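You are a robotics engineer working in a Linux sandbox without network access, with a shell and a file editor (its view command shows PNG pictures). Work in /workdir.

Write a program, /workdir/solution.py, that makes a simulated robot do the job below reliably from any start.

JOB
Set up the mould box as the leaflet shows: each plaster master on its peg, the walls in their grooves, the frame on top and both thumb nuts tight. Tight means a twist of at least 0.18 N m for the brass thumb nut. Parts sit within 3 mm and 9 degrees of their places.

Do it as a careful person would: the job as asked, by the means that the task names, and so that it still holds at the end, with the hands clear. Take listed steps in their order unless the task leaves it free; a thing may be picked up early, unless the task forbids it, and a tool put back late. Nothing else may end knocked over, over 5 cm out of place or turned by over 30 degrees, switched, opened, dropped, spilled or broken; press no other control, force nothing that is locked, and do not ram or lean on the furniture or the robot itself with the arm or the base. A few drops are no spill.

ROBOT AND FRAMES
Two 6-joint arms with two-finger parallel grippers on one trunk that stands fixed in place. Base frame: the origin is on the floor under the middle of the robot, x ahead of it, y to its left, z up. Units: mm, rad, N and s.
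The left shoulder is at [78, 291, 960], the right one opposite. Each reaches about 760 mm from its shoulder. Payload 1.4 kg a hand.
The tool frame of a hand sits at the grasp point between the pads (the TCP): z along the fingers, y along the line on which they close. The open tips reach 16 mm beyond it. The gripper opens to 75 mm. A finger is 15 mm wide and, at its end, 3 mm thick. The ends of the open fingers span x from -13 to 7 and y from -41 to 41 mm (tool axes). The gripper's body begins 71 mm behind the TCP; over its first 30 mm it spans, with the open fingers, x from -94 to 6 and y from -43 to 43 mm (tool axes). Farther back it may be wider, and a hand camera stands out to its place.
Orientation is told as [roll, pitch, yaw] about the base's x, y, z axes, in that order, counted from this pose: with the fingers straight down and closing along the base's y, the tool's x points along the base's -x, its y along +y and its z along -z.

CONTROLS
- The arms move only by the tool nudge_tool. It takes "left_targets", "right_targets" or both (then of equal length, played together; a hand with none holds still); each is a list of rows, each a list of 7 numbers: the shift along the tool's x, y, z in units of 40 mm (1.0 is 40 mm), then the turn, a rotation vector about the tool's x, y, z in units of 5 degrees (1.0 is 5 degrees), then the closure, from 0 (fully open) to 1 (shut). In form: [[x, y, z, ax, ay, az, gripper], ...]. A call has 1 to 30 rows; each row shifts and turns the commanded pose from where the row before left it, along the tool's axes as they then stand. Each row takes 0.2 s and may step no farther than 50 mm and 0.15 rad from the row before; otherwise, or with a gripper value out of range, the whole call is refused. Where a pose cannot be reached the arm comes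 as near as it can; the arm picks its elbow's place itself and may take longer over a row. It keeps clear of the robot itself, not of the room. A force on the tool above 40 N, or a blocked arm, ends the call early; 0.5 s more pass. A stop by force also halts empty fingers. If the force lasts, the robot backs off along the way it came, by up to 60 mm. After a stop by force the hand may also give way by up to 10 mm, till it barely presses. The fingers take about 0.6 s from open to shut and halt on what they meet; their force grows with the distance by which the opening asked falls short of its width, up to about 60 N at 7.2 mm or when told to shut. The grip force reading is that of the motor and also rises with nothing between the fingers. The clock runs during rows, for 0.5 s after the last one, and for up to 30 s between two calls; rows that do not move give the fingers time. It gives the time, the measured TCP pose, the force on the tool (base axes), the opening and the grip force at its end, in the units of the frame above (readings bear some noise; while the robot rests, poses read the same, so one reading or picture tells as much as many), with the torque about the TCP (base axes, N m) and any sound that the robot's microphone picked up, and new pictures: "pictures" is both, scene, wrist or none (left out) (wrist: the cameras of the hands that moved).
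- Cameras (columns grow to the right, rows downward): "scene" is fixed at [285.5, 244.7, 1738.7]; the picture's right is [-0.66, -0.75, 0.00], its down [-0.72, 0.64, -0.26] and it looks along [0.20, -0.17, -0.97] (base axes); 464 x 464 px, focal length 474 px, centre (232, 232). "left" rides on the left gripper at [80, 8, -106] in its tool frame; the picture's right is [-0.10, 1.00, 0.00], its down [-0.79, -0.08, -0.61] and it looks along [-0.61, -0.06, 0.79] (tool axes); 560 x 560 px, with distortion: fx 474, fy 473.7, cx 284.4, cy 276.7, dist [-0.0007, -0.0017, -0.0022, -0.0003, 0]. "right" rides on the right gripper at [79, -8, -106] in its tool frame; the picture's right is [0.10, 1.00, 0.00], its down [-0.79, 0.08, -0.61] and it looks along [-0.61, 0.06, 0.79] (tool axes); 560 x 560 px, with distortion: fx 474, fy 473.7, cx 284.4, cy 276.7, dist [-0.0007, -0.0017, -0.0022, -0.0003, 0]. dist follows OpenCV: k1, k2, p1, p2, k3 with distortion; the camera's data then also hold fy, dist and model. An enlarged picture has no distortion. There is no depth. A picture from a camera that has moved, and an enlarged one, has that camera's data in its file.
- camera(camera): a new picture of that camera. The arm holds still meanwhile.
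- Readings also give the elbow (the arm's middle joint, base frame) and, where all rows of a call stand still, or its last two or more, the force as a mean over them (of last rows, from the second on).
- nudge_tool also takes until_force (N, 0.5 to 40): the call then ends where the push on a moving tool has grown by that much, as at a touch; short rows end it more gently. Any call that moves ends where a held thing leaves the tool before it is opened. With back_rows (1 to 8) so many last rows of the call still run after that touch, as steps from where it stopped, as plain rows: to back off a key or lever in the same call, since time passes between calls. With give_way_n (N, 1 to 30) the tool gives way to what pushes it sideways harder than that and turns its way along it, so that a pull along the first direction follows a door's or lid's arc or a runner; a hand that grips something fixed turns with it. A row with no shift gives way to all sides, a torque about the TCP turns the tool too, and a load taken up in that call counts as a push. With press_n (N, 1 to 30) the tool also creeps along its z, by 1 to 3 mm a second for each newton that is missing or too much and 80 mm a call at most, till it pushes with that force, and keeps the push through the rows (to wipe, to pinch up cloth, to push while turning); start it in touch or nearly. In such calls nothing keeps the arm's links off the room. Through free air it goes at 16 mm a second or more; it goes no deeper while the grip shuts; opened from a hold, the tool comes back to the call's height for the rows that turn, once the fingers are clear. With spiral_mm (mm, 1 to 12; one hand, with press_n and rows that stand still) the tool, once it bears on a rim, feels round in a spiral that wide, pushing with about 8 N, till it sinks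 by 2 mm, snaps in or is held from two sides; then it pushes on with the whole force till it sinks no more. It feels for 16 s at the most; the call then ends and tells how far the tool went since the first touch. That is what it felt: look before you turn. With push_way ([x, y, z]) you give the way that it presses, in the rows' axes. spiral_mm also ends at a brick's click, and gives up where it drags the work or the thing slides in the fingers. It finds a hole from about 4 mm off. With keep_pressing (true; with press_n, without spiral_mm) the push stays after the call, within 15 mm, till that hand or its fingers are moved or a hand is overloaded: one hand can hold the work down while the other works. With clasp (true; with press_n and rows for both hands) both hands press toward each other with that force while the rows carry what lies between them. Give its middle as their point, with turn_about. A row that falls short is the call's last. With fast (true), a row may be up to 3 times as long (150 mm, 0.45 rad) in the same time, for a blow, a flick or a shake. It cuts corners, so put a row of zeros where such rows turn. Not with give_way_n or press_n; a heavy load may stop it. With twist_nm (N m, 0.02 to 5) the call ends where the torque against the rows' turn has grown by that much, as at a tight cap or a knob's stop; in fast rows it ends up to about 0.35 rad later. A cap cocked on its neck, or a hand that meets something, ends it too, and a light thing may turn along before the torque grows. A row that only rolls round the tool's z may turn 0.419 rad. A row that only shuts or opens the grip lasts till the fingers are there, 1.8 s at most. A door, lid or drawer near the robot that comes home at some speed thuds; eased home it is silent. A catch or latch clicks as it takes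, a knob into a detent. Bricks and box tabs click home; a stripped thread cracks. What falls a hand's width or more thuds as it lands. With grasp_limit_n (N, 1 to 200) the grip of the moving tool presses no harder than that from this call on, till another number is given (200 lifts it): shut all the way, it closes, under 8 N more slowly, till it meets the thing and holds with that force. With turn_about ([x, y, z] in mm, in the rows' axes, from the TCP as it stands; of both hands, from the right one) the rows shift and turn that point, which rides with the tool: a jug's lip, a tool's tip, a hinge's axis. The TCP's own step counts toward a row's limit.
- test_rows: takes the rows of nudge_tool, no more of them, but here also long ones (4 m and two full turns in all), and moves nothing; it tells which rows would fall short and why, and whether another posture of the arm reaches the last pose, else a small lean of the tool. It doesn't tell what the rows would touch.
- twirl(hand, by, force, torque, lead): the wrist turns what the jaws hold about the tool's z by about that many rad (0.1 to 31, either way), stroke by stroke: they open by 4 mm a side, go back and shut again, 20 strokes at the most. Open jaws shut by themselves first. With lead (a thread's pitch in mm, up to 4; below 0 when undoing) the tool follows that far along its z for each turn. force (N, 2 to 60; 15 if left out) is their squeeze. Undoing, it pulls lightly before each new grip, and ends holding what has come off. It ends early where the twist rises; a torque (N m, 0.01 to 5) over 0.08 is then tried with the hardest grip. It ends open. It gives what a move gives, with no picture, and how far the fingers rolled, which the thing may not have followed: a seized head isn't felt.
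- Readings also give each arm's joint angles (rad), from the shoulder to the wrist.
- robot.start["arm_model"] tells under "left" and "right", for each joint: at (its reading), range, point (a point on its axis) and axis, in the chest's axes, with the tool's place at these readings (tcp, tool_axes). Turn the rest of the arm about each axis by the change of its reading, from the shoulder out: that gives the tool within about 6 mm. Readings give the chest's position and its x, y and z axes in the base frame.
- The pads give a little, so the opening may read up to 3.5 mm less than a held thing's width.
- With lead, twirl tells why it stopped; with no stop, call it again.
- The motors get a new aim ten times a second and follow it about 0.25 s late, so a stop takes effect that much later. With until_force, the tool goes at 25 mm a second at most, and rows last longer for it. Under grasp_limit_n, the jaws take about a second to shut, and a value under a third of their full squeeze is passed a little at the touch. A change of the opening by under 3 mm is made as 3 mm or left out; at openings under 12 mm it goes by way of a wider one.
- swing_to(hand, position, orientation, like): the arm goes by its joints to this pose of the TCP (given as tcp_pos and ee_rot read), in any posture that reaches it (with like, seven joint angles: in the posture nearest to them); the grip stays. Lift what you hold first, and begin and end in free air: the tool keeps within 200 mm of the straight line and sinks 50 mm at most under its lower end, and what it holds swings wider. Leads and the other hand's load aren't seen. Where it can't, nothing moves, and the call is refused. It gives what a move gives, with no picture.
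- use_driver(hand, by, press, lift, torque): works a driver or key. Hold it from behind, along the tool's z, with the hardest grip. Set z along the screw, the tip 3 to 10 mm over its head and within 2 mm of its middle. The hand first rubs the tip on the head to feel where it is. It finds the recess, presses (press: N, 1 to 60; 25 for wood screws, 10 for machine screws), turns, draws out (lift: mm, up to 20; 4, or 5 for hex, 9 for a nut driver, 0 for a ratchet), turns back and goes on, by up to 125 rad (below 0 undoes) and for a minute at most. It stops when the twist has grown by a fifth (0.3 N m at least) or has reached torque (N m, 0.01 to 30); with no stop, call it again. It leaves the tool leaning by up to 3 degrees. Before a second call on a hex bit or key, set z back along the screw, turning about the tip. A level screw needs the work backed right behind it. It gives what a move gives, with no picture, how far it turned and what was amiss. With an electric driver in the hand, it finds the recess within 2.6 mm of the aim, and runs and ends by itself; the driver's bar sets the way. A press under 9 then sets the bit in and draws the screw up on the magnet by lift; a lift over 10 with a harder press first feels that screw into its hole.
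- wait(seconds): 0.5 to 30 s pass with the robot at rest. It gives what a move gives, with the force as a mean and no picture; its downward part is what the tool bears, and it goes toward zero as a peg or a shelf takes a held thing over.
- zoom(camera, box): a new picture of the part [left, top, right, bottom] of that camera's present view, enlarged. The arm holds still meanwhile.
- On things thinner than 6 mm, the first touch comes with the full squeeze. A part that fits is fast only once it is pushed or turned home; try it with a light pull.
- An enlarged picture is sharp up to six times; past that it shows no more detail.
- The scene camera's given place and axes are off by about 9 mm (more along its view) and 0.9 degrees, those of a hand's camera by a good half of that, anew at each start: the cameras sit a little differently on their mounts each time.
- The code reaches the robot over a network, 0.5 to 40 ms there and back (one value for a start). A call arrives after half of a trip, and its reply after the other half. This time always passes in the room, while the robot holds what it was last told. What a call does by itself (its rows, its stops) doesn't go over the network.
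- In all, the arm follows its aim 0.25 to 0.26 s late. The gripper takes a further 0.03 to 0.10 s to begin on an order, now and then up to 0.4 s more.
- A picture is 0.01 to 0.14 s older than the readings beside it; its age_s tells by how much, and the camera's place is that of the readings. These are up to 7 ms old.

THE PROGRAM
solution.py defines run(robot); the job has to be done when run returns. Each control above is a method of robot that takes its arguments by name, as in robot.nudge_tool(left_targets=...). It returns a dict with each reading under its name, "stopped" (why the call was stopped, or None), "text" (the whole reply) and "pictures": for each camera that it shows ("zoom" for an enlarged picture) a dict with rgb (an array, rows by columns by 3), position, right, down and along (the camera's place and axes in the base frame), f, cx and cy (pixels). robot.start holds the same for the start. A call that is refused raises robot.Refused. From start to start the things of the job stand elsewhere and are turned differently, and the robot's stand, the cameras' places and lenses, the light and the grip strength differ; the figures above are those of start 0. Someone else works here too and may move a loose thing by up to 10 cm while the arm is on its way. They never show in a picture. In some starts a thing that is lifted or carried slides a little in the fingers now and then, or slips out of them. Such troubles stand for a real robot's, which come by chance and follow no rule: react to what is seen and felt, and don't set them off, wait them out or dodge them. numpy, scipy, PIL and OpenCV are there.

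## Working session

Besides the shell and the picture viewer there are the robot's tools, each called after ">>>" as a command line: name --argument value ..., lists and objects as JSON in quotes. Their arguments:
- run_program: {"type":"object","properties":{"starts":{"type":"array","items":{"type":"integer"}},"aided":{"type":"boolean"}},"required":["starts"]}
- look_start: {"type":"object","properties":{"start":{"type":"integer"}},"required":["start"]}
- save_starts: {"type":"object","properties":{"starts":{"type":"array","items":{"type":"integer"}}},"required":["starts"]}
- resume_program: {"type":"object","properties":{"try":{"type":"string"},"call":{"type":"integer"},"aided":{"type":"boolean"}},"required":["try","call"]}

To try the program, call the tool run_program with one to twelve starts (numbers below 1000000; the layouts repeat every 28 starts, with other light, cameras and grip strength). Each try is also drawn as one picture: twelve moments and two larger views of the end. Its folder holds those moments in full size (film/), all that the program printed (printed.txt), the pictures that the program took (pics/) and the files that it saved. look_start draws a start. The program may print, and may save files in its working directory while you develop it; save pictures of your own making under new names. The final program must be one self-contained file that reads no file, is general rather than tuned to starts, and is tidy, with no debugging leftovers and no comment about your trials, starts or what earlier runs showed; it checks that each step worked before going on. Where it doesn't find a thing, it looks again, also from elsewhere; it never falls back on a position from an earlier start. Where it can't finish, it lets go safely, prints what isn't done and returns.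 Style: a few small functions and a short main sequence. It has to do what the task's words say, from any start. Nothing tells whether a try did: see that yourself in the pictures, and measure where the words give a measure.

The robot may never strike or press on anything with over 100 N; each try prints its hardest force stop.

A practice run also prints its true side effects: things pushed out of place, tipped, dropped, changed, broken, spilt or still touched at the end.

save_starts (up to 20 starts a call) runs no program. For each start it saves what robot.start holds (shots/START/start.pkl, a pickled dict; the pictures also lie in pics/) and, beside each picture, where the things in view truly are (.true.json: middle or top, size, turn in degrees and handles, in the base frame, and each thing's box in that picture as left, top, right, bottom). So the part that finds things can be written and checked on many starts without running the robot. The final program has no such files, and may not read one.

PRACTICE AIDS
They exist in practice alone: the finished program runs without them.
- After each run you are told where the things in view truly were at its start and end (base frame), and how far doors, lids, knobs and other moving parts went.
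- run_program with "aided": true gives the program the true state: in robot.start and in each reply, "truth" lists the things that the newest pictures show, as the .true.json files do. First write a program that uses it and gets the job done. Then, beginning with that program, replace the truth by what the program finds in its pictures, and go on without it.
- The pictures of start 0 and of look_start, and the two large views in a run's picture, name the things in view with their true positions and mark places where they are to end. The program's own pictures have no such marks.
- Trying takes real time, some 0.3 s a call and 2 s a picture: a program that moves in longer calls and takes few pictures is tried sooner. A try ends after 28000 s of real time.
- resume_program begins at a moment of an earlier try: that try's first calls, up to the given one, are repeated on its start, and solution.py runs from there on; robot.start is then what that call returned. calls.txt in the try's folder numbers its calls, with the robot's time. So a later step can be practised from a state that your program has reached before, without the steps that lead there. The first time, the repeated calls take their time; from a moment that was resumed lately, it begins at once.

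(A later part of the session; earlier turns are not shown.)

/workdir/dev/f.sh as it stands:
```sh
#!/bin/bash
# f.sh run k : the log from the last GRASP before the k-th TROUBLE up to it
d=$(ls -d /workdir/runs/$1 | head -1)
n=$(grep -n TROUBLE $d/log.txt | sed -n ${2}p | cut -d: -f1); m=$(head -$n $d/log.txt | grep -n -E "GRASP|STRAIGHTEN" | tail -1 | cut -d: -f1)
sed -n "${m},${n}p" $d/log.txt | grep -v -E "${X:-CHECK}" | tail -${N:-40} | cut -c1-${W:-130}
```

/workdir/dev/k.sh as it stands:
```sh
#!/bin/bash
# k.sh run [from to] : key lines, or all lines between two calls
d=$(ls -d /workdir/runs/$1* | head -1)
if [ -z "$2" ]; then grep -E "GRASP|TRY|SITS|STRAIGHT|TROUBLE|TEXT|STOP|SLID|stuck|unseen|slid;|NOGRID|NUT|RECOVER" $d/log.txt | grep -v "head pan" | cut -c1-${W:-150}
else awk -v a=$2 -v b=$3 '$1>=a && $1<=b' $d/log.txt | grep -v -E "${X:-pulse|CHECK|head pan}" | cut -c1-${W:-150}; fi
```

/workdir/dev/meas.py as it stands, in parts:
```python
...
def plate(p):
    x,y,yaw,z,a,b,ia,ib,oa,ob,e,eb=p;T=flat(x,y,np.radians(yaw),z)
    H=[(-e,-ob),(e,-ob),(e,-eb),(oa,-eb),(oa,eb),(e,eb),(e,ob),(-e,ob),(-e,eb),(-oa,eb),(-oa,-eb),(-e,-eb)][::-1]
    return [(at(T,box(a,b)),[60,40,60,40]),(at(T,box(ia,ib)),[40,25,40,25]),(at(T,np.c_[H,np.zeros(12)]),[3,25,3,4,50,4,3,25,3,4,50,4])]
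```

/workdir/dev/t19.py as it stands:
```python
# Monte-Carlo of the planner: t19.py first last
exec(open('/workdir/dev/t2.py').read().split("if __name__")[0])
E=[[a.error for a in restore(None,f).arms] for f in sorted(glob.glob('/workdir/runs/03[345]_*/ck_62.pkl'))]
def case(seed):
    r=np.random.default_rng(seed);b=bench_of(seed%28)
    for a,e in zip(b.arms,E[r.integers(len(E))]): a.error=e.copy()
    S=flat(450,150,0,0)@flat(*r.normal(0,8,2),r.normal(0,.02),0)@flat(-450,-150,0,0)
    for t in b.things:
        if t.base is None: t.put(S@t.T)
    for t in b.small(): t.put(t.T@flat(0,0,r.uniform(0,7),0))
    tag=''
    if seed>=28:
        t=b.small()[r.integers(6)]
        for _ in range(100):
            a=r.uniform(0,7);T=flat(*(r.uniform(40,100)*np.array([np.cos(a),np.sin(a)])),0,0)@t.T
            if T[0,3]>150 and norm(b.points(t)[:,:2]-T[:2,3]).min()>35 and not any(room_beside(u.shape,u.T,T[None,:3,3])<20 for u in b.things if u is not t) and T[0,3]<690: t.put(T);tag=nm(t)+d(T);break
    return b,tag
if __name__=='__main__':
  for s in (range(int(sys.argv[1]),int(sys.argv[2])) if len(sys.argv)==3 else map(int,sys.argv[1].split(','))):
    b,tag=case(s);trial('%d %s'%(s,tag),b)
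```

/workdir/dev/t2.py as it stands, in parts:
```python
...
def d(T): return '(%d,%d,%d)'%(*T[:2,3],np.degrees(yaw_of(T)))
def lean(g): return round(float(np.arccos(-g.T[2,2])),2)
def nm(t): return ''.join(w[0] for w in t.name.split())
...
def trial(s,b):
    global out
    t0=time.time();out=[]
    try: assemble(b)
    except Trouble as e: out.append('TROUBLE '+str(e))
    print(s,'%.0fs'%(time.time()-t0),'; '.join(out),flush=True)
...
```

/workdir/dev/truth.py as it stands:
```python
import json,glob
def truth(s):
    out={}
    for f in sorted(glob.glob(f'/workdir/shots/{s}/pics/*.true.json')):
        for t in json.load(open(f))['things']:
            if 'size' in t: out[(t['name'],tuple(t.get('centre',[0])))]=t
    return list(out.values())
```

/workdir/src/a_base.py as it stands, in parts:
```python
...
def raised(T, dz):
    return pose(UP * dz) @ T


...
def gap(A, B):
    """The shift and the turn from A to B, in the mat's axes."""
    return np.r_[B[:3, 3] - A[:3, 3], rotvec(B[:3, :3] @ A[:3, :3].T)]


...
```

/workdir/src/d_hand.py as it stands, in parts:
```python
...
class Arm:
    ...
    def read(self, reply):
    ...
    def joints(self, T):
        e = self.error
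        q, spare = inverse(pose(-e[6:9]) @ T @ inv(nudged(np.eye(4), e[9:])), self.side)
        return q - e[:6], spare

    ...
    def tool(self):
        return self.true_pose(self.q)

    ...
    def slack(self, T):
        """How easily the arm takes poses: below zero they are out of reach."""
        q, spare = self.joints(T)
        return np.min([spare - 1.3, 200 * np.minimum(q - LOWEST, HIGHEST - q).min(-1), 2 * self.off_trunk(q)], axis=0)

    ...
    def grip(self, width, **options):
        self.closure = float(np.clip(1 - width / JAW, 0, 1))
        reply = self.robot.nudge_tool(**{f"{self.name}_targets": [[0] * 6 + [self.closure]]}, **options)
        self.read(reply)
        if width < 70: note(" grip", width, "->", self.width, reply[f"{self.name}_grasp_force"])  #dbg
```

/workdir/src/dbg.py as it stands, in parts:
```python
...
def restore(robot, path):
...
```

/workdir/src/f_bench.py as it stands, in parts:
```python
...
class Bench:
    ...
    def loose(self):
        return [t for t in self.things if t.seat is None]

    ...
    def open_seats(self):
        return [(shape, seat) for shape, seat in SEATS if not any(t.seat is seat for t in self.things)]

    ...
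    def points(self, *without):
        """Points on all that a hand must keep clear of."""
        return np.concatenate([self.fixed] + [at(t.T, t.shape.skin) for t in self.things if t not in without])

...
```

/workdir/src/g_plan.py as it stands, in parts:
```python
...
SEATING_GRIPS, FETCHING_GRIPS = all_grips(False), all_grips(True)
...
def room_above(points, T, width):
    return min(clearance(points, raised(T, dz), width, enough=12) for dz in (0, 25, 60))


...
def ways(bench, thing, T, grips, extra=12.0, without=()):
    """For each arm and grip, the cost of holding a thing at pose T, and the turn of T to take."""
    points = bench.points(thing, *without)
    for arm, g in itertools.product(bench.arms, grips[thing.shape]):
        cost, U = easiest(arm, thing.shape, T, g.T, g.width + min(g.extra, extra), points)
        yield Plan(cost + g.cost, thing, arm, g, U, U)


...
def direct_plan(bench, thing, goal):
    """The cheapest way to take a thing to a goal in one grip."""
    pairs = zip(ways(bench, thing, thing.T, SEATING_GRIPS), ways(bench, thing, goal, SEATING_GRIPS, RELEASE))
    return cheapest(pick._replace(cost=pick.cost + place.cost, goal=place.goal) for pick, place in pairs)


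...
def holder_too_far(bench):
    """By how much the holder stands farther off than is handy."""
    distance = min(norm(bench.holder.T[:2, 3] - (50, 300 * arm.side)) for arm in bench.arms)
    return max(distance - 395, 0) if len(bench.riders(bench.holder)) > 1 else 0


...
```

```bash
cd /workdir && cat > dev/t21.py <<'EOF'
# one Monte-Carlo case, with the state at its end
exec(open('/workdir/dev/t19.py').read().split("if __name__=='__main__':\n  for s in (range")[0])
for s in sys.argv[1:]:
    b,tag=case(int(s));trial(tag,b)
    print([a.error[6:9] for a in b.arms],b.mat[0],b.leaflet[:2,3])
    print('; '.join(nm(t)+d(t.T)+'*'*(t.seat is not None) for t in b.things))
    if b.open_seats():
        shape,seat=b.open_seats()[0]
        for t in b.loose():
            if t.shape is shape:
                for G,T in ((FETCHING_GRIPS,t.T),(SEATING_GRIPS,b.plate.T@seat)):
                    print(t.name,[(w.arm.name[0],round(float(w.cost),1),lean(w.grip),round(float(w.arm.slack(w.start@w.grip.T))),round(room_above(b.points(t),w.start@w.grip.T,w.grip.width+12))) for w in sorted(ways(b,t,T,G),key=lambda w:w.cost)[:5]])
EOF
python3 dev/t21.py 11
```

```text
 55s tn>l; DRAG p l(400,160,-96); DRAG h l53; TROUBLE a part is out of reach
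[array([-31.36,  14.87,  -3.87]), array([-16.79,  14.53,   0.7 ])] [ 300. -440.] [700.7 170. ]
p(400,160,-96); h(424,433,-89); r(644,-57,-92); f(644,-57,-92); lw(487,434,-89); lw(445,433,-89); sw(403,433,-89); sw(361,433,-89); wb(622,484,122); ds(621,300,46); c(443,323,9); fs(666,163,-144); tn(344,308,-80); tn(410,-95,-108)
wall block [('l', 22.1, 0.72, 43, -15), ('l', 22.5, 0.62, 21, -8), ('l', 23.1, 0.72, 42, -15), ('l', 23.1, 0.8, 59, -18), ('l', 23.2, 0.87, 72, -19)]
wall block [('l', 2.1, 0.0, 108, 4), ('l', 2.6, 0.0, 76, 4), ('r', 36.4, 0.0, -47, 4), ('r', 54.2, 0.0, -103, 4)]
```

>>> run_program --starts '[57,58,59,60,61,62,63,64,53,55]' --aided true

```text
start 57: the program ran to its end; ended at 1075 s after 688 calls; force stops 0; side effects: none; picture: runs/037_start57/film.png
truly, at the start (base frame, mm): grooved mould plate middle [466.0, 107.0, 776.0], turned 113.0 degrees; wall block master middle [302.0, 154.0, 749.0], turned 63.0 degrees; double step master middle [321.0, 101.0, 751.0], turned 179.0 degrees; fluted column master middle [318.0, 52.0, 752.0], turned -61.0 degrees; floor square master middle [242.0, -154.0, 746.0], turned -71.0 degrees; long mould wall middle [448.0, 305.0, 767.0], turned -123.0 degrees; short mould wall middle [378.0, 351.0, 767.0], turned -123.0 degrees; long mould wall middle [413.0, 328.0, 767.0], turned -123.0 degrees; short mould wall middle [343.0, 374.0, 767.0], turned -123.0 degrees; clamping frame middle [426.0, -141.0, 757.0], turned -84.0 degrees; brass thumb nut middle [266.0, 4.0, 747.0], turned 116.0 degrees; brass thumb nut middle [321.0, -15.0, 747.0], turned -163.0 degrees; slotted parts holder middle [396.0, 339.0, 749.0], turned -123.0 degrees; ribbed parts rest middle [426.0, -141.0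, 747.0], turned -84.0 degrees
truly, at the end (base frame, mm): grooved mould plate middle [431.0, 109.0, 776.0], turned 77.0 degrees; wall block master middle [409.0, 87.0, 763.0], turned 77.0 degrees; double step master middle [423.0, 140.0, 765.0], turned 77.0 degrees; fluted column master middle [455.0, 128.0, 766.0], turned -79.0 degrees; floor square master middle [440.0, 78.0, 760.0], turned -103.0 degrees; long mould wall middle [469.0, 100.0, 770.0], turned -103.0 degrees; long mould wall middle [394.0, 118.0, 770.0], turned 77.0 degrees; short mould wall middle [418.0, 51.0, 770.0], turned 167.0 degrees; clamping frame middle [432.0, 108.0, 795.0], turned -103.0 degrees; brass thumb nut middle [347.0, 66.0, 750.0], turned 92.0 degrees; brass thumb nut middle [413.0, 30.0, 811.0], turned 32.0 degrees; slotted parts holder middle [395.0, 340.0, 749.0], turned -123.0 degrees; ribbed parts rest middle [426.0, -141.0, 747.0], turned -84.0 degrees
Trying again: the left hand lost its load or met something.
Trying again: the thumb nut is not where it was.
Trying again: the thumb nut is not where it was.
Trying again: the thumb nut is not where it was.
Not done: the thumb nut is not in its place; a thumb nut is not tight; a thumb nut is not tight.

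start 58: the program ran to its end; ended at 1457 s after 980 calls; force stops 0; side effects: none; picture: runs/037_start58/film.png
truly, at the start (base frame, mm): grooved mould plate middle [557.0, 92.0, 776.0], turned -79.0 degrees; wall block master middle [683.0, 126.0, 749.0], turned 45.0 degrees; double step master middle [725.0, 362.0, 751.0], turned -51.0 degrees; fluted column master middle [413.0, 196.0, 752.0], turned 174.0 degrees; floor square master middle [382.0, 119.0, 746.0], turned 131.0 degrees; long mould wall middle [597.0, 360.0, 767.0], turned -72.0 degrees; short mould wall middle [517.0, 334.0, 767.0], turned -72.0 degrees; long mould wall middle [557.0, 347.0, 767.0], turned -72.0 degrees; short mould wall middle [477.0, 321.0, 767.0], turned -72.0 degrees; clamping frame middle [559.0, -189.0, 757.0], turned -84.0 degrees; brass thumb nut middle [403.0, -48.0, 747.0], turned 37.0 degrees; brass thumb nut middle [442.0, 119.0, 747.0], turned 175.0 degrees; ribbed parts rest middle [559.0, -189.0, 747.0], turned -84.0 degrees; door middle [-100.0, 672.0, 999.0], turned to 0.0 degrees (shut 0.0, open 100.0); slotted parts holder middle [537.0, 340.0, 749.0], turned -72.0 degrees
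truly, at the end (base frame, mm): grooved mould plate middle [418.0, 119.0, 776.0], turned -91.0 degrees; wall block master middle [435.0, 144.0, 763.0], turned 88.0 degrees; double step master middle [432.0, 90.0, 765.0], turned -92.0 degrees; fluted column master middle [398.0, 96.0, 766.0], turned 112.0 degrees; floor square master middle [403.0, 147.0, 760.0], turned 89.0 degrees; long mould wall middle [379.0, 121.0, 770.0], turned 89.0 degrees; short mould wall middle [420.0, 178.0, 770.0], turned -2.0 degrees; long mould wall middle [457.0, 118.0, 770.0], turned -91.0 degrees; clamping frame middle [417.0, 118.0, 795.0], turned -92.0 degrees; brass thumb nut middle [416.0, 38.0, 805.0], turned -175.0 degrees; brass thumb nut middle [420.0, 200.0, 805.0], turned 111.0 degrees; slotted parts holder middle [529.0, 336.0, 749.0], turned -72.0 degrees; ribbed parts rest middle [559.0, -189.0, 747.0], turned -84.0 degrees
truly, parts that move: door turns from 0 (shut) to 100 (open) degrees: 0 at the start, 0 to 0 on the way, 0 at the end
Trying again: the long wall has moved.
The mould box is set up.

start 59: the program ran to its end; ended at 1417 s after 946 calls; force stops 0; side effects: none; picture: runs/037_start59/film.png
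truly, at the start (base frame, mm): grooved mould plate middle [443.0, 190.0, 776.0], turned 80.0 degrees; wall block master middle [295.0, 494.0, 749.0], turned 9.0 degrees; double step master middle [255.0, 376.0, 751.0], turned -101.0 degrees; fluted column master middle [296.0, 314.0, 752.0], turned -6.0 degrees; floor square master middle [258.0, 130.0, 746.0], turned -66.0 degrees; long mould wall middle [488.0, 380.0, 767.0], turned -118.0 degrees; short mould wall middle [414.0, 419.0, 767.0], turned -118.0 degrees; long mould wall middle [451.0, 400.0, 767.0], turned -118.0 degrees; short mould wall middle [377.0, 439.0, 767.0], turned -118.0 degrees; clamping frame middle [430.0, -34.0, 757.0], turned -108.0 degrees; brass thumb nut middle [236.0, -37.0, 747.0], turned -171.0 degrees; brass thumb nut middle [315.0, 68.0, 747.0], turned 88.0 degrees; ribbed parts rest middle [430.0, -34.0, 747.0], turned -108.0 degrees; slotted parts holder middle [432.0, 409.0, 749.0], turned -118.0 degrees; door middle [-200.0, 772.0, 999.0], turned to 0.0 degrees (shut 0.0, open 100.0)
truly, at the end (base frame, mm): grooved mould plate middle [441.0, 181.0, 776.0], turned 80.0 degrees; wall block master middle [420.0, 158.0, 763.0], turned 80.0 degrees; double step master middle [431.0, 211.0, 765.0], turned 80.0 degrees; fluted column master middle [464.0, 202.0, 766.0], turned -107.0 degrees; floor square master middle [452.0, 151.0, 760.0], turned 80.0 degrees; long mould wall middle [479.0, 175.0, 770.0], turned -100.0 degrees; short mould wall middle [451.0, 239.0, 770.0], turned 170.0 degrees; long mould wall middle [403.0, 188.0, 770.0], turned 80.0 degrees; short mould wall middle [431.0, 123.0, 770.0], turned 170.0 degrees; clamping frame middle [440.0, 180.0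, 795.0], turned -100.0 degrees; brass thumb nut middle [454.0, 261.0, 805.0], turned 57.0 degrees; brass thumb nut middle [427.0, 101.0, 805.0], turned 7.0 degrees; slotted parts holder middle [432.0, 410.0, 749.0], turned -118.0 degrees
truly, parts that move: door turns from 0 (shut) to 100 (open) degrees: 0 at the start, 0 to 0 on the way, 0 at the end
Trying again: the plate is not where it was.
The mould box is set up.

start 60: the program ran to its end; ended at 1218 s after 832 calls; force stops 0; side effects: none; picture: runs/037_start60/film.png
truly, at the start (base frame, mm): grooved mould plate middle [426.0, 85.0, 776.0], turned -14.0 degrees; wall block master middle [331.0, 336.0, 749.0], turned 160.0 degrees; double step master middle [272.0, 16.0, 751.0], turned -112.0 degrees; fluted column master middle [351.0, -137.0, 752.0], turned -20.0 degrees; floor square master middle [281.0, -125.0, 746.0], turned -48.0 degrees; long mould wall middle [545.0, 350.0, 767.0], turned -97.0 degrees; short mould wall middle [462.0, 361.0, 767.0], turned -97.0 degrees; long mould wall middle [503.0, 355.0, 767.0], turned -97.0 degrees; short mould wall middle [420.0, 366.0, 767.0], turned -97.0 degrees; clamping frame middle [486.0, -147.0, 757.0], turned -94.0 degrees; brass thumb nut middle [412.0, 246.0, 747.0], turned -91.0 degrees; brass thumb nut middle [273.0, 87.0, 747.0], turned -107.0 degrees; ribbed parts rest middle [486.0, -147.0, 747.0], turned -94.0 degrees; slotted parts holder middle [482.0, 358.0, 749.0], turned -97.0 degrees; leaflet middle [755.0, 86.0, 873.0], turned -83.0 degrees
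truly, at the end (base frame, mm): grooved mould plate middle [363.0, 102.0, 776.0], turned -25.0 degrees; wall block master middle [346.0, 128.0, 763.0], turned 155.0 degrees; double step master middle [395.0, 103.0, 765.0], turned -25.0 degrees; fluted column master middle [377.0, 74.0, 766.0], turned 52.0 degrees; floor square master middle [331.0, 99.0, 760.0], turned 156.0 degrees; long mould wall middle [346.0, 66.0, 770.0], turned 155.0 degrees; short mould wall middle [416.0, 76.0, 770.0], turned 65.0 degrees; long mould wall middle [379.0, 137.0, 770.0], turned -25.0 degrees; clamping frame middle [363.0, 101.0, 795.0], turned -25.0 degrees; brass thumb nut middle [289.0, 136.0, 805.0], turned -169.0 degrees; brass thumb nut middle [436.0, 67.0, 805.0], turned 176.0 degrees; slotted parts holder middle [481.0, 358.0, 749.0], turned -97.0 degrees; ribbed parts rest middle [486.0, -147.0, 747.0], turned -94.0 degrees
The mould box is set up.

start 61: the program ran to its end; ended at 1305 s after 851 calls; force stops 0; side effects: none; picture: runs/037_start61/film.png
truly, at the start (base frame, mm): grooved mould plate middle [467.0, 130.0, 776.0], turned 127.0 degrees; wall block master middle [349.0, 303.0, 749.0], turned -139.0 degrees; double step master middle [326.0, 199.0, 751.0], turned -101.0 degrees; fluted column master middle [307.0, -159.0, 752.0], turned 91.0 degrees; floor square master middle [351.0, -178.0, 746.0], turned -49.0 degrees; long mould wall middle [541.0, 356.0, 767.0], turned -89.0 degrees; short mould wall middle [457.0, 355.0, 767.0], turned -89.0 degrees; long mould wall middle [499.0, 356.0, 767.0], turned -89.0 degrees; short mould wall middle [415.0, 355.0, 767.0], turned -89.0 degrees; clamping frame middle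 [494.0, -130.0, 757.0], turned -83.0 degrees; brass thumb nut middle [582.0, -208.0, 747.0], turned 87.0 degrees; brass thumb nut middle [255.0, -155.0, 747.0], turned 114.0 degrees; ribbed parts rest middle [494.0, -130.0, 747.0], turned -83.0 degrees; slotted parts holder middle [478.0, 356.0, 749.0], turned -89.0 degrees
truly, at the end (base frame, mm): grooved mould plate middle [367.0, 41.0, 776.0], turned 127.0 degrees; wall block master middle [369.0, 10.0, 763.0], turned -53.0 degrees; double step master middle [339.0, 55.0, 765.0], turned 127.0 degrees; fluted column master middle [368.0, 72.0, 766.0], turned -70.0 degrees; floor square master middle [397.0, 28.0, 760.0], turned 37.0 degrees; long mould wall middle [399.0, 65.0, 770.0], turned -53.0 degrees; short mould wall middle [332.0, 89.0, 770.0], turned -143.0 degrees; long mould wall middle [336.0, 18.0, 770.0], turned 127.0 degrees; short mould wall middle [403.0, -5.0, 770.0], turned 37.0 degrees; clamping frame middle [367.0, 40.0, 795.0], turned -53.0 degrees; brass thumb nut middle [319.0, 106.0, 805.0], turned -142.0 degrees; brass thumb nut middle [416.0, -24.0, 805.0], turned -101.0 degrees; slotted parts holder middle [478.0, 356.0, 749.0], turned -89.0 degrees; ribbed parts rest middle [494.0, -130.0, 747.0], turned -83.0 degrees
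The mould box is set up.

start 62: the program ran to its end; ended at 1717 s after 1101 calls; force stops 0; side effects: none; picture: runs/037_start62/film.png
truly, at the start (base frame, mm): grooved mould plate middle [525.0, 28.0, 776.0], turned -92.0 degrees; wall block master middle [737.0, 250.0, 749.0], turned 149.0 degrees; double step master middle [451.0, 269.0, 751.0], turned 92.0 degrees; fluted column master middle [376.0, -52.0, 752.0], turned -73.0 degrees; floor square master middle [412.0, -328.0, 746.0], turned -100.0 degrees; long mould wall middle [642.0, 247.0, 767.0], turned -92.0 degrees; short mould wall middle [558.0, 250.0, 767.0], turned -92.0 degrees; long mould wall middle [600.0, 249.0, 767.0], turned -92.0 degrees; short mould wall middle [516.0, 251.0, 767.0], turned -92.0 degrees; clamping frame middle [624.0, -260.0, 757.0], turned -86.0 degrees; brass thumb nut middle [460.0, -199.0, 747.0], turned 10.0 degrees; brass thumb nut middle [413.0, 91.0, 747.0], turned -36.0 degrees; door middle [-100.0, 622.0, 999.0], turned to 0.0 degrees (shut 0.0, open 100.0); ribbed parts rest middle [624.0, -260.0, 747.0], turned -86.0 degrees; slotted parts holder middle [579.0, 249.0, 749.0], turned -92.0 degrees
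truly, at the end (base frame, mm): grooved mould plate middle [413.0, 66.0, 776.0], turned -105.0 degrees; wall block master middle [436.0, 86.0, 763.0], turned -105.0 degrees; double step master middle [420.0, 35.0, 765.0], turned -105.0 degrees; fluted column master middle [389.0, 48.0, 766.0], turned 63.0 degrees; floor square master middle [405.0, 97.0, 760.0], turned -15.0 degrees; long mould wall middle [375.0, 76.0, 770.0], turned 75.0 degrees; short mould wall middle [428.0, 123.0, 770.0], turned -15.0 degrees; clamping frame middle [412.0, 65.0, 795.0], turned -105.0 degrees; brass thumb nut middle [392.0, -13.0, 805.0], turned 142.0 degrees; brass thumb nut middle [434.0, 144.0, 805.0], turned -110.0 degrees; slotted parts holder middle [570.0, 248.0, 749.0], turned -91.0 degrees; ribbed parts rest middle [624.0, -260.0, 747.0], turned -86.0 degrees
truly, parts that move: door turns from 0 (shut) to 100 (open) degrees: 0 at the start, 0 to 0 on the way, 0 at the end
Trying again: the plate is not where it was.
The mould box is set up.

start 63: the program ran to its end; ended at 1546 s after 1014 calls; force stops 0; side effects: none; picture: runs/037_start63/film.png
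truly, at the start (base frame, mm): grooved mould plate middle [552.0, 127.0, 776.0], turned -76.0 degrees; wall block master middle [463.0, 336.0, 749.0], turned 120.0 degrees; double step master middle [352.0, 437.0, 751.0], turned 45.0 degrees; fluted column master middle [487.0, -41.0, 752.0], turned -2.0 degrees; floor square master middle [459.0, -125.0, 746.0], turned -55.0 degrees; long mould wall middle [665.0, 364.0, 767.0], turned -88.0 degrees; short mould wall middle [581.0, 362.0, 767.0], turned -88.0 degrees; long mould wall middle [623.0, 363.0, 767.0], turned -88.0 degrees; short mould wall middle [539.0, 361.0, 767.0], turned -88.0 degrees; clamping frame middle [574.0, -170.0, 757.0], turned -90.0 degrees; brass thumb nut middle [396.0, -79.0, 747.0], turned 57.0 degrees; brass thumb nut middle [407.0, 205.0, 747.0], turned -50.0 degrees; ribbed parts rest middle [574.0, -170.0, 747.0], turned -90.0 degrees; door middle [-100.0, 722.0, 999.0], turned to 0.0 degrees (shut 0.0, open 100.0); slotted parts holder middle [602.0, 362.0, 749.0], turned -88.0 degrees
truly, at the end (base frame, mm): grooved mould plate middle [412.0, 108.0, 776.0], turned -89.0 degrees; wall block master middle [428.0, 135.0, 763.0], turned 91.0 degrees; double step master middle [427.0, 81.0, 765.0], turned -89.0 degrees; fluted column master middle [393.0, 84.0, 766.0], turned 29.0 degrees; floor square master middle [396.0, 136.0, 760.0], turned -179.0 degrees; long mould wall middle [372.0, 108.0, 770.0], turned 91.0 degrees; short mould wall middle [411.0, 167.0, 770.0], turned -179.0 degrees; long mould wall middle [451.0, 109.0, 770.0], turned -89.0 degrees; short mould wall middle [412.0, 49.0, 770.0], turned 1.0 degrees; clamping frame middle [411.0, 107.0, 795.0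], turned -89.0 degrees; brass thumb nut middle [413.0, 27.0, 805.0], turned -177.0 degrees; brass thumb nut middle [411.0, 189.0, 805.0], turned 143.0 degrees; slotted parts holder middle [591.0, 361.0, 749.0], turned -88.0 degrees; ribbed parts rest middle [574.0, -170.0, 747.0], turned -90.0 degrees
truly, parts that move: door turns from 0 (shut) to 100 (open) degrees: 0 at the start, 0 to 0 on the way, 0 at the end
Trying again: the thumb nut is not where it was.
Trying again: the plate is not where it was.
The mould box is set up.

start 64: the program ran to its end; ended at 1414 s after 928 calls; force stops 0; side effects: none; picture: runs/037_start64/film.png
truly, at the start (base frame, mm): grooved mould plate middle [596.0, 51.0, 776.0], turned 87.0 degrees; wall block master middle [486.0, 443.0, 749.0], turned 145.0 degrees; double step master middle [351.0, 72.0, 751.0], turned 167.0 degrees; fluted column master middle [484.0, 148.0, 752.0], turned 73.0 degrees; floor square master middle [512.0, 208.0, 746.0], turned 10.0 degrees; long mould wall middle [609.0, 302.0, 767.0], turned -114.0 degrees; short mould wall middle [532.0, 336.0, 767.0], turned -114.0 degrees; long mould wall middle [571.0, 319.0, 767.0], turned -114.0 degrees; short mould wall middle [494.0, 353.0, 767.0], turned -114.0 degrees; clamping frame middle [599.0, -170.0, 757.0], turned -84.0 degrees; brass thumb nut middle [465.0, 100.0, 747.0], turned -165.0 degrees; brass thumb nut middle [350.0, -221.0, 747.0], turned 70.0 degrees; door middle [-100.0, 672.0, 999.0], turned to 0.0 degrees (shut 0.0, open 100.0); slotted parts holder middle [551.0, 328.0, 749.0], turned -114.0 degrees; ribbed parts rest middle [599.0, -170.0, 747.0], turned -84.0 degrees
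truly, at the end (base frame, mm): grooved mould plate middle [417.0, 85.0, 776.0], turned 75.0 degrees; wall block master middle [394.0, 64.0, 763.0], turned 75.0 degrees; double step master middle [410.0, 116.0, 765.0], turned 75.0 degrees; fluted column master middle [442.0, 103.0, 766.0], turned 92.0 degrees; floor square master middle [425.0, 53.0, 760.0], turned 165.0 degrees; short mould wall middle [401.0, 28.0, 770.0], turned 165.0 degrees; long mould wall middle [379.0, 95.0, 770.0], turned 75.0 degrees; short mould wall middle [431.0, 142.0, 770.0], turned 165.0 degrees; clamping frame middle [416.0, 84.0, 795.0], turned -105.0 degrees; brass thumb nut middle [396.0, 6.0, 805.0], turned -56.0 degrees; brass thumb nut middle [437.0, 163.0, 805.0], turned -136.0 degrees; slotted parts holder middle [542.0, 331.0, 749.0], turned -115.0 degrees; ribbed parts rest middle [599.0, -170.0, 747.0], turned -84.0 degrees
truly, parts that move: door turns from 0 (shut) to 100 (open) degrees: 0 at the start, 0 to 0 on the way, 0 at the end
The mould box is set up.

start 53: the program ran to its end; ended at 611 s after 371 calls; force stops 3, the hardest at 40 N; side effects: none; picture: runs/037_start53/film.png
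truly, at the start (base frame, mm): grooved mould plate middle [514.0, 173.0, 776.0], turned -77.0 degrees; wall block master middle [462.0, 309.0, 749.0], turned -14.0 degrees; double step master middle [381.0, 190.0, 751.0], turned -134.0 degrees; fluted column master middle [648.0, 125.0, 752.0], turned 38.0 degrees; floor square master middle [696.0, 169.0, 746.0], turned 135.0 degrees; long mould wall middle [562.0, 407.0, 767.0], turned -116.0 degrees; short mould wall middle [486.0, 443.0, 767.0], turned -116.0 degrees; long mould wall middle [524.0, 425.0, 767.0], turned -116.0 degrees; short mould wall middle [448.0, 461.0, 767.0], turned -116.0 degrees; clamping frame middle [559.0, -109.0, 757.0], turned -93.0 degrees; brass thumb nut middle [454.0, -87.0, 747.0], turned 32.0 degrees; brass thumb nut middle [449.0, -164.0, 747.0], turned 113.0 degrees; slotted parts holder middle [505.0, 434.0, 749.0], turned -116.0 degrees; ribbed parts rest middle [559.0, -109.0, 747.0], turned -93.0 degrees
truly, at the end (base frame, mm): grooved mould plate middle [402.0, 136.0, 776.0], turned -98.0 degrees; wall block master middle [422.0, 159.0, 763.0], turned -99.0 degrees; double step master middle [412.0, 106.0, 765.0], turned -99.0 degrees; fluted column master middle [379.0, 115.0, 766.0], turned -62.0 degrees; floor square master middle [390.0, 166.0, 760.0], turned 172.0 degrees; long mould wall middle [562.0, 407.0, 767.0], turned -116.0 degrees; short mould wall middle [486.0, 443.0, 767.0], turned -116.0 degrees; long mould wall middle [440.0, 131.0, 770.0], turned -98.0 degrees; short mould wall middle [448.0, 461.0, 767.0], turned -116.0 degrees; clamping frame middle [559.0, -109.0, 757.0], turned -93.0 degrees; brass thumb nut middle [454.0, -87.0, 747.0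], turned 32.0 degrees; brass thumb nut middle [449.0, -164.0, 747.0], turned 113.0 degrees; slotted parts holder middle [505.0, 434.0, 749.0], turned -116.0 degrees; leaflet middle [846.0, 81.0, 873.0], turned -87.0 degrees
Trying again: the double step is not where it was.
Trying again: the left hand fell short.
Trying again: the left hand lost its load or met something.
Trying again: the left hand lost its load or met something.
Not done: the frame is not in its place; the long wall is not in its place; the short wall is not in its place; the short wall is not in its place; the thumb nut is not in its place; the thumb nut is not in its place; a thumb nut is not tight; a thumb nut is not tight.

start 55: the program ran to its end; ended at 1120 s after 673 calls; force stops 0; side effects: none; picture: runs/037_start55/film.png
truly, at the start (base frame, mm): grooved mould plate middle [597.0, 54.0, 776.0], turned 88.0 degrees; wall block master middle [479.0, 57.0, 749.0], turned 127.0 degrees; double step master middle [339.0, 269.0, 751.0], turned -53.0 degrees; fluted column master middle [350.0, 41.0, 752.0], turned -172.0 degrees; floor square master middle [425.0, -9.0, 746.0], turned -1.0 degrees; long mould wall middle [537.0, 282.0, 767.0], turned -73.0 degrees; short mould wall middle [457.0, 257.0, 767.0], turned -73.0 degrees; long mould wall middle [497.0, 270.0, 767.0], turned -73.0 degrees; short mould wall middle [417.0, 244.0, 767.0], turned -73.0 degrees; clamping frame middle [592.0, -182.0, 757.0], turned -117.0 degrees; brass thumb nut middle [477.0, 4.0, 747.0], turned -149.0 degrees; brass thumb nut middle [439.0, -99.0, 747.0], turned 38.0 degrees; ribbed parts rest middle [592.0, -182.0, 747.0], turned -117.0 degrees; door middle [-100.0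, 672.0, 999.0], turned to 0.0 degrees (shut 0.0, open 100.0); slotted parts holder middle [477.0, 263.0, 749.0], turned -73.0 degrees
truly, at the end (base frame, mm): grooved mould plate middle [408.0, 69.0, 776.0], turned 77.0 degrees; wall block master middle [386.0, 47.0, 763.0], turned -103.0 degrees; double step master middle [400.0, 100.0, 765.0], turned 77.0 degrees; fluted column master middle [432.0, 88.0, 766.0], turned -57.0 degrees; floor square master middle [417.0, 37.0, 760.0], turned 77.0 degrees; long mould wall middle [450.0, 58.0, 770.0], turned -103.0 degrees; short mould wall middle [456.0, 257.0, 767.0], turned -72.0 degrees; long mould wall middle [370.0, 78.0, 770.0], turned 77.0 degrees; short mould wall middle [396.0, 11.0, 774.0], turned -13.0 degrees; clamping frame middle [592.0, -182.0, 757.0], turned -117.0 degrees; brass thumb nut middle [355.0, -155.0, 747.0], turned -138.0 degrees; brass thumb nut middle [439.0, -99.0, 747.0], turned 38.0 degrees; slotted parts holder middle [476.0, 263.0, 749.0], turned -73.0 degrees; ribbed parts rest middle [592.0, -182.0, 747.0], turned -117.0 degrees
truly, parts that move: door turns from 0 (shut) to 100 (open) degrees: 0 at the start, 0 to 0 on the way, 0 at the end
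Trying again: the wall block is not where it was.
Trying again: the wall block would not go down.
Trying again: a long wall will not stand upright.
Trying again: a long wall will not stand upright.
Not done: the frame is not in its place; the short wall is not in its place; the thumb nut is not in its place; the thumb nut is not in its place; a thumb nut is not tight; a thumb nut is not tight.
```

```bash
cd /workdir && cat /tmp/find1.txt | tail -n +6; tail -n +14 /tmp/mc1.txt; N=30 dev/f.sh 037_start53 1;  N=45 dev/f.sh 037_start53 2
```

```text
33 88 67 97 69 88 75 78 92 80 89 86 95 91  28s
34 95 69 98 86 68 80 90 91 79 92 83 94 92  31s
35 93 73 94 77 85 68 71 90 89 90 84 95 88 h:? 17s
36 94 70 90 86 72 62 87 92 77 86 86 95 91  19s
37 95 70 96 73 89 79 82 92 80 90 80 96 89  19s
38 94 67 96 71 89 77 82 90 85 90 74 93 91  33s
39 96 79 98 81 83 73 71 90 81 94 83 92 94  43s
40 94 67 91 90 68 77 73 82 85 91 84 93 94 r:? 227s
41 94 68 96 62 68 86 79 90 84 92 83 91 92  115s
42 95 67 97 72 85 62 86 83 82 92 89 96 96  103s
43 97 74 96 59 71 81 82 89 77 95 82 93 95  104s
44 95 66 94 68 72 76 78 87 87 85 87 95 86  60s
45 92 69 90 85 72 95 61 84 81 86 81 94 92  69s
46 94 80 90 64 87 90 66 90 76 84 90 96 96  77s
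47 88 84 94 72 86 87 84 79 89 90 78 95 88  87s
48 93 68 98 66 56 87 90 85 77 92 80 98 95  32s
49 92 72 96 73 68 77 84 96 86 88 84 86 84  52s
50 93 71 95 60 78 68 72 89 88 93 82 89 88  36s
51 94 79 94 66 84 87 78 85 79 87 83 84 96  35s
52 92 66 94 84 75 71 78 92 81 90 85 96 96  56s
53 93 64 90 66 66 71 71 83 78 86 87 80 87  83s
54 92 48 95 71 51 70 62 92 76 89 81 91 95  54s
55 95 69 90 57 69 91 90 88 88 86 78 97 93  50s
56 97 61 97 69 71 68 70 94 82 89 89 97 95  38s
13  49s DRAG p l(340,60,-88); ds>l; c>l l0.87; fs>l; N 4.2 4.1
14  46s tn>l; wb>r; DRAG p l(340,60,-114); DRAG h l154; DRAG h l154; N 4.1 4.1
15  105s tn>l; fs>r; tn>l; wb>l; DRAG p l(340,40,-142); c>l; N 4.2 4.1
16  390s tn>l; c>l; fs>r; DRAG p l(340,20,-130); N 4.1 4.1
17  115s ds>l; DRAG p l(360,0,49); N 4.1 4.2
18  150s ds>l; c>l; DRAG p r(340,0,37); N 4.1 4.1
19  157s tn>r; wb>l; DRAG p l(340,0,33); N 4.1 4.1
20  136s fs>l; DRAG p l(380,80,102); wb>l; tn>r; N 4.1 4.2
21  72s DRAG p l(320,120,138); wb>l; N 4.1 3.9
22  86s fs>l; wb>l; tn>l; DRAG p l(400,160,-94); f:R15 LEAN0.6; tn>l l0.72; N 4.1 4.1
23  159s c>l; ds>l; DRAG p l(340,0,26); DRAG h l74; DRAG h l55; N 3.9 4.1
24  103s DRAG p l(360,140,-52); wb>l; ds>l; c>r; N 4.1 4.2
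25  69s DRAG p l(400,80,-130); c>l; fs>l l0.72; DRAG h l83; DRAG h l83; f:R12 LEAN0.3; N 4.1 4.1
26  61s c>r; ds>r; DRAG p l(320,40,-142); N 4.1 3.8
27  130s c>l; fs>l; tn>l; wb>l; DRAG p l(360,80,61); f:R12 LEAN0.3; N 4.1 4.1
28 tn(440,35,102) 58s tn>l; tn>l; DRAG p l(340,100,-25); N 3.9 4.1
29 wb(236,151,114) 84s tn>l; c>l; tn>r; ds>l; DRAG p l(320,80,74); N 4.2 4.1
30 ds(682,291,-63) 86s fs>l; c>l; tn>l; DRAG p l(400,120,-104); wb>l l0.87 c9; ds>l l0.72 c12; DRAG h l88; DRAG h l88; f:R12 LEAN0.3; N 4.1 4.1
31 tn(315,40,-151) 15s tn>r; N 4.1 4.1
32 wb(278,407,76) 52s tn>l; DRAG p l(340,100,-25); ds>l; N 3.9 4.1
33 c(285,-96,34) 45s DRAG p l(320,60,127); N 4.1 4.1
34 wb(678,364,-16) 52s c>l; tn>l; DRAG p l(400,100,-104); wb>l l0.72; ds>l; fs>r; DRAG h l111; DRAG h l111; f:R13 LEAN0.45; N 4.1 4.1
35 c(526,-15,-179) 38s tn>l; DRAG p l(400,160,-75); c>r; fs>r; DRAG h l155; DRAG h l147; f:R13 LEAN0.45; N 4.1 4.2
36 ds(293,133,11) 55s tn>l; c>l; DRAG p l(400,100,74); DRAG h l94; DRAG h l94; f:R13 LEAN0.45; tn>r; N 4.1 4.1
37 tn(440,-179,167) 46s fs>l; DRAG p l(340,40,-57); wb>l; DRAG h l83; DRAG h l83; N 4.1 4.1
38 c(559,219,-118) 48s DRAG p l(340,120,151); fs>l c8; N 4.1 4.2
39 fs(662,207,-105) 53s DRAG p l(420,100,-122); wb>l; ds>l; fs>l l0.72; f:R14 LEAN0.6; N 4.1 4.1
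40 tn(406,-65,78) 55s DRAG p l(400,120,-20); wb>r; c>l; fs>r; DRAG h l109; DRAG h l109; tn>r; N 4.2 4.1
41 tn(565,138,40) 32s DRAG p l(340,60,-100); c>l l0.95 c17; fs>l; DRAG h l86; DRAG h l86; N 4.2 4.1
42 tn(234,99,-17) 40s wb>r; DRAG p l(340,60,-109); ds>l; DRAG h l142; DRAG h l142; N 4.1 4.1
43 fs(292,189,174) 69s tn>l; tn>r; wb>l; DRAG p l(340,40,-142); c>l; N 4.1 4.1
44 wb(415,158,79) 58s c>l; tn>l; wb>l; DRAG p l(340,100,-42); N 4.2 4.1
45 fs(204,-78,-48) 88s c>l; ds>r; DRAG p r(320,40,64); fs>r; N 4.2 4.1
46 tn(409,-163,90) 61s ds>r; c>l; tn>r; DRAG p r(340,0,26); f:R13 LEAN0.6; N 4.1 4.1
47 tn(366,-126,130) 42s tn>l; wb>l; DRAG p l(320,0,44); N 4.0 4.1
48 c(281,-71,-157) 44s ds>l; fs>l; DRAG p l(340,60,128); wb>l; N 4.1 4.1
49 c(414,276,120) 38s tn>l; DRAG p l(340,140,159); ds>l; N 4.1 4.1
50 tn(419,6,-145) 44s fs>l c21; wb>l; DRAG p l(420,160,-95); ds>l; f:L15 LEAN0.6; tn>l l0.72; N 4.1 4.1
51 tn(417,-184,145) 51s c>l; ds>r; DRAG p l(340,0,31); N 4.1 4.1
52 fs(248,191,-1) 56s fs>l; DRAG p l(360,160,-52); wb>l; TROUBLE a part is out of reach
53 wb(420,383,26) 75s DRAG p l(400,100,-128); c>l; fs>l l0.8; DRAG h l73; DRAG h l73; f:R12 LEAN0.3; tn>r; N 4.1 4.1
114 GRASP double step left cost 3.15 at (369,206.7) lean 0.0 to (400.4,60)
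116 left carry (368,207,814) h 824.29 room 14.07 miss (-11.4,9,-2)
117  VIEW 32  (0.8,-0.1,1.7)
117  sight double step (7.2,-12,0) (0,0,34.3) s 0.43 T[51.5,-26.6,0.0 y-0 t0]
117 TROUBLE the double step is not where it was
362 GRASP long wall left cost 6.57 at (550.2,423.5) lean 0.0 to (351.3,158.4)
364  EASE (-1,8,76,-5,-1,0)
364 TROUBLE the left hand fell short
```

```bash
cd /workdir && X=CHECK W=260 dev/k.sh 037_start53 350 372; sed -n '362,371p' runs/037_start53/calls.txt | cut -c1-250
```

```text
350  VIEW 97  (-0.2,1.1,-0.2)
350  slid? (-0.1,0.1,-0.1) (0,0.1,0) s 0.7 0.7
350  load long wall (-0.1,0.1,-0.1) (0,0.1,0) s 0.7 T[1.2,1.8,0.5 y-0 t1]
350  sight plate (0,-0.1,0) (0,0,0) s 0.95 T[0.2,1.4,0.0 y-0 t0]
351  pulse (2.9,-2.3,-1.3) (3,0,0,-12,0,2) (0,0,0,3,1,0)
352  pulse (0.9,-0.7,-1.2) (0,0,0,-3,-1,0) (0,0,0,-6,1,0)
353  pulse (-1.7,0.4,-1.2) (0,0,0,6,-1,0) (0,0,1,1,0,0)
354  pulse (0.8,-0.3,-1.2) (0,0,0,-2,0,0) (0,0,-1,1,0,0)
355  pulse (-0.2,0.2,-1.4) (0,0,0,0,0,0) (0,0,0,0,0,0)
355   before (0.2,0.2,11.6) (0.1,0.2,-0.1)
356  go (0.7,-0.1,0.3) (1,0,2,0,2,0)
356   landed (-0.1,-0.7,0.2) (0,0.2,-0.1) 5.58
357  VIEW 98  (0.4,0.4,0.4)
357  slid? (0,0.2,-0.1) (0.2,0,0.1) s 0.81 0.81
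357  load long wall (0,0.2,-0.1) (0.2,0,0.1) s 0.81 T[0.6,1.3,0.5 y1 t0]
357  sight plate (-0.1,0,0) (0,0,0) s 0.94 T[0.2,1.3,0.0 y-0 t0]
357   TRY 0 long wall (-0.7,-0.2,0.5) (0,0.4,0.1) depth 5.03 F (-1.6,1.9,-0.3)
358  go (-0.4,-0.9,-4.2) (0,-10,-3,13,5,2)
358   down (-1.2,0.3,0.3) (0.1,0.3,0.2) F (3.8,-1.8,1.8)
360  grip 11.7 -> 11.3 0.0
361  go (2.6,-0.7,2.1) (0,0,9,-3,0,-1)
362  VIEW 99  (-0.3,-0.5,-0.4)
362  sight plate (0,0,0) (0,0,0) s 0.96 T[0.2,1.4,0.0 y-0 t0]
362 SEATED long wall
362  sight long wall (0,0.1,0.2) (0.1,0.5,0) s 0.95 T[1.0,0.7,0.2 y-0 t0]
362   SITS long wall True (-0.1,0,0.2) (-0.5,0.1,0) T[1.0,0.7,0.2 y-0 t0]
362  sight long wall (0,0.1,0.2) (0.1,0.5,0) s 0.95 T[1.0,0.7,0.2 y-0 t0]
362   SITS long wall True (-0.1,0,0.2) (-0.5,0.1,0) T[1.0,0.7,0.2 y-0 t0]
362 GRASP long wall left cost 6.57 at (550.2,423.5) lean 0.0 to (351.3,158.4)
364  EASE (-1,8,76,-5,-1,0)
364 TROUBLE the left hand fell short
365 TEXT nudge_tool ['stopped in row 3 (left hand): the force on the tool passed its limit at 40 N (the readings are from after the stop); the commanded pose is now the measured one']
365 STOP
366  EASE (0,18,12,-3,0,0)
366 TROUBLE the left hand lost its load or met something
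367 TEXT nudge_tool ['stopped in row 9 (left hand): the force on the tool passed its limit at 40 N (the readings are from after the stop); the commanded pose is now the measured one']
367 STOP
368  EASE (0,-16,16,-19,0,0)
368 TROUBLE the left hand lost its load or met something
369 TEXT nudge_tool ['stopped in row 4 (left hand): the force on the tool passed its limit at 40 N (the readings are from after the stop); the commanded pose is now the measured one']
369 STOP
370  EASE (0,-11,-1,-9,0,0)
371  go (-0.3,0.4,-1.1) (0,-2,-2,1,0,-2)
371 END 610.5
362 597.3 s camera
363 601.5 s nudge_tool
364 602.4 s swing_to
365 603.3 s nudge_tool
366 604.1 s swing_to
367 606.3 s nudge_tool
368 607.1 s swing_to
369 608.4 s nudge_tool
370 609.2 s swing_to
371 610.5 s nudge_tool
```

View /workdir/runs/037_start53/film.png

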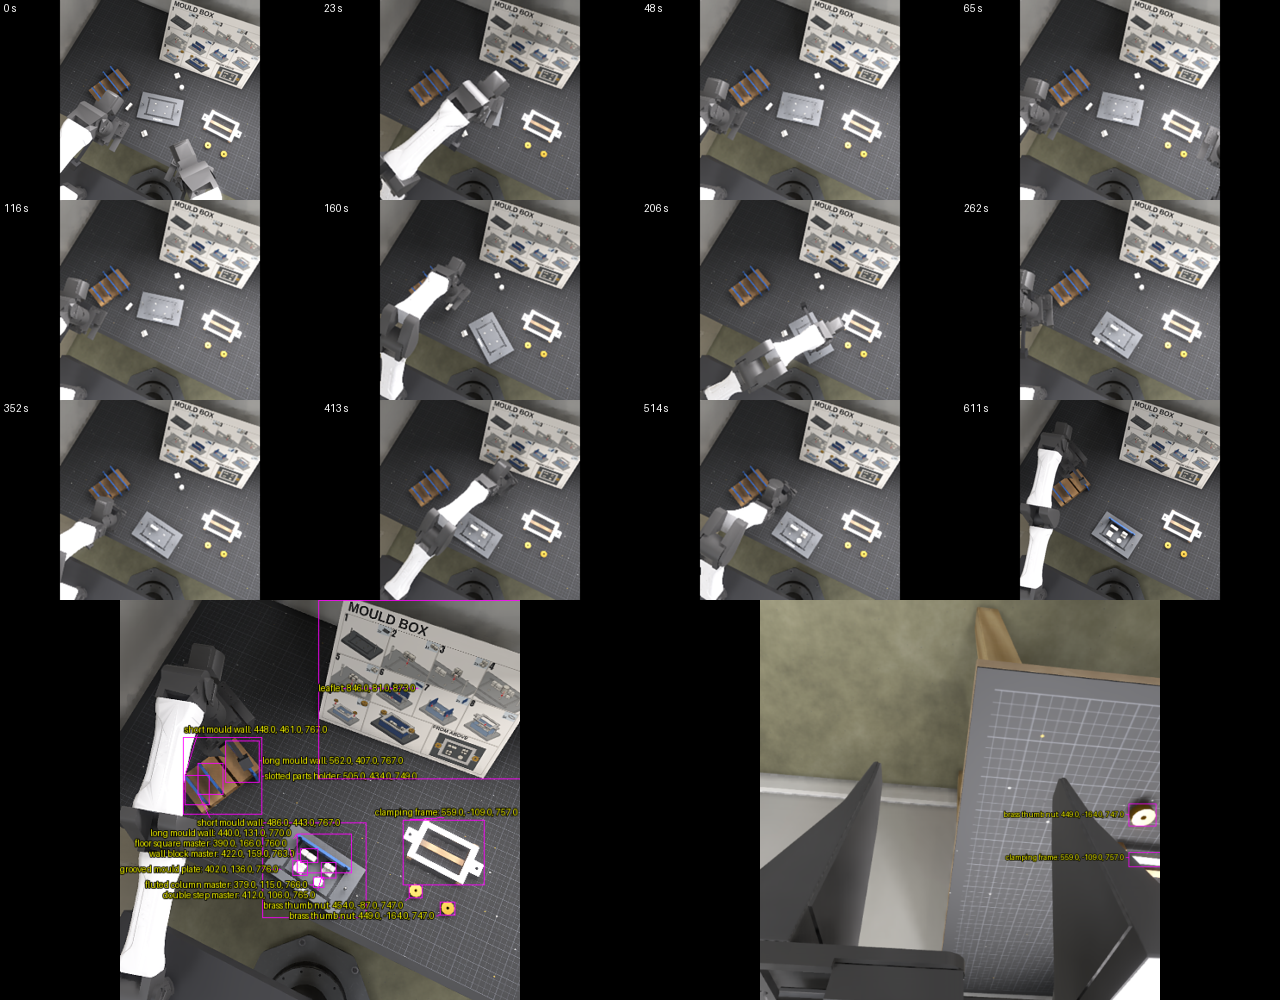

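```bash
cd /workdir && cat > /tmp/t1.py <<'EOF'
exec(open('/workdir/dev/sim.py').read())
for ck in (362,364,366,368):
    b=restore(None,f'/workdir/runs/037_start53/ck_{ck}.pkl');a=b.left
    print(ck,a.q,'tool',a.tool[:3,3],'sent',a.sent_to[:3,3],a.joints(a.sent_to),'push',a.push[:3],'lead',a.lead*1e3, 'gap',gap(a.tool,a.sent_to))
b=restore(None,f'/workdir/runs/037_start53/ck_362.pkl');a=b.left;print(a.error,holder_too_far(b))
w=b.things[4];p=direct_plan(b,w,b.plate.T@b.open_seats()[0][1]);T=p.start@p.grip.T
for dz in (0,25,55,80): print(a.joints(raised(T,dz)),a.slack(raised(T,dz)))
EOF
python3 /tmp/t1.py
```

```text
362 [0.33 0.58 1.68 0.81 1.54 1.78] tool [424.9  141.75 827.62] sent [427.62 140.53 825.33] (array([0.33, 0.59, 1.68, 0.81, 1.54, 1.78]), np.float64(126.35224940565882)) push [-1.  -0.3  0.2] lead [ 7.36 27.93 15.14 14.71 13.91 15.65] gap [ 2.71 -1.22 -2.29 -0.   -0.    0.  ]
364 [-0.28  1.27  0.46  1.26  1.55  0.88] tool [565.6  425.43 812.53] sent [547.67 418.03 842.  ] (array([-0.28,  1.26,  0.39,  1.43,  1.55,  0.88]), np.float64(-3.9405742642643418)) push [-13.6  -4.3  -5.4] lead [ 6.78 24.53 13.1  28.   13.91 16.05] gap [-17.94  -7.4   29.47  -0.03   0.08  -0.  ]
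366 [-0.28  1.31  0.5   1.28  1.56  0.88] tool [546.38 420.89 785.35] sent [547.67 418.03 842.  ] (array([-0.28,  1.26,  0.39,  1.43,  1.55,  0.88]), np.float64(-3.9405742642643418)) push [11.9  3.9 -1.7] lead [ 6.78 24.53 13.1  28.   13.91 16.05] gap [ 1.28 -2.86 56.65 -0.   -0.01 -0.01]
368 [-0.28  1.23  0.47  1.28  1.56  0.88] tool [563.89 426.11 831.76] sent [547.67 418.03 842.  ] (array([-0.28,  1.26,  0.39,  1.43,  1.55,  0.88]), np.float64(-3.9405742642643418)) push [-7.9 -1.9 -0.9] lead [ 6.78 24.53 13.1  28.   13.91 16.05] gap [-16.22  -8.08  10.24  -0.03   0.09  -0.01]
[-0.    0.   -0.01  0.07  0.02 -0.03  1.45 14.72 -3.32  0.6  -1.1  -1.06  0.    0.    0.  ] 73.45987769738821
(array([-0.28,  1.28,  0.56,  1.23,  1.55,  0.88]), np.float64(6.426403220178599)) 5.1264032201786
(array([-0.28,  1.29,  0.44,  1.34,  1.55,  0.88]), np.float64(2.4175262825236814)) 1.1175262825236814
(array([-0.28,  1.26,  0.39,  1.43,  1.55,  0.88]), np.float64(-3.9405742642643418)) -5.240574264264342
(array([-0.28,  1.21,  0.39,  1.47,  1.55,  0.88]), np.float64(-10.4870254833113)) -11.7870254833113
```

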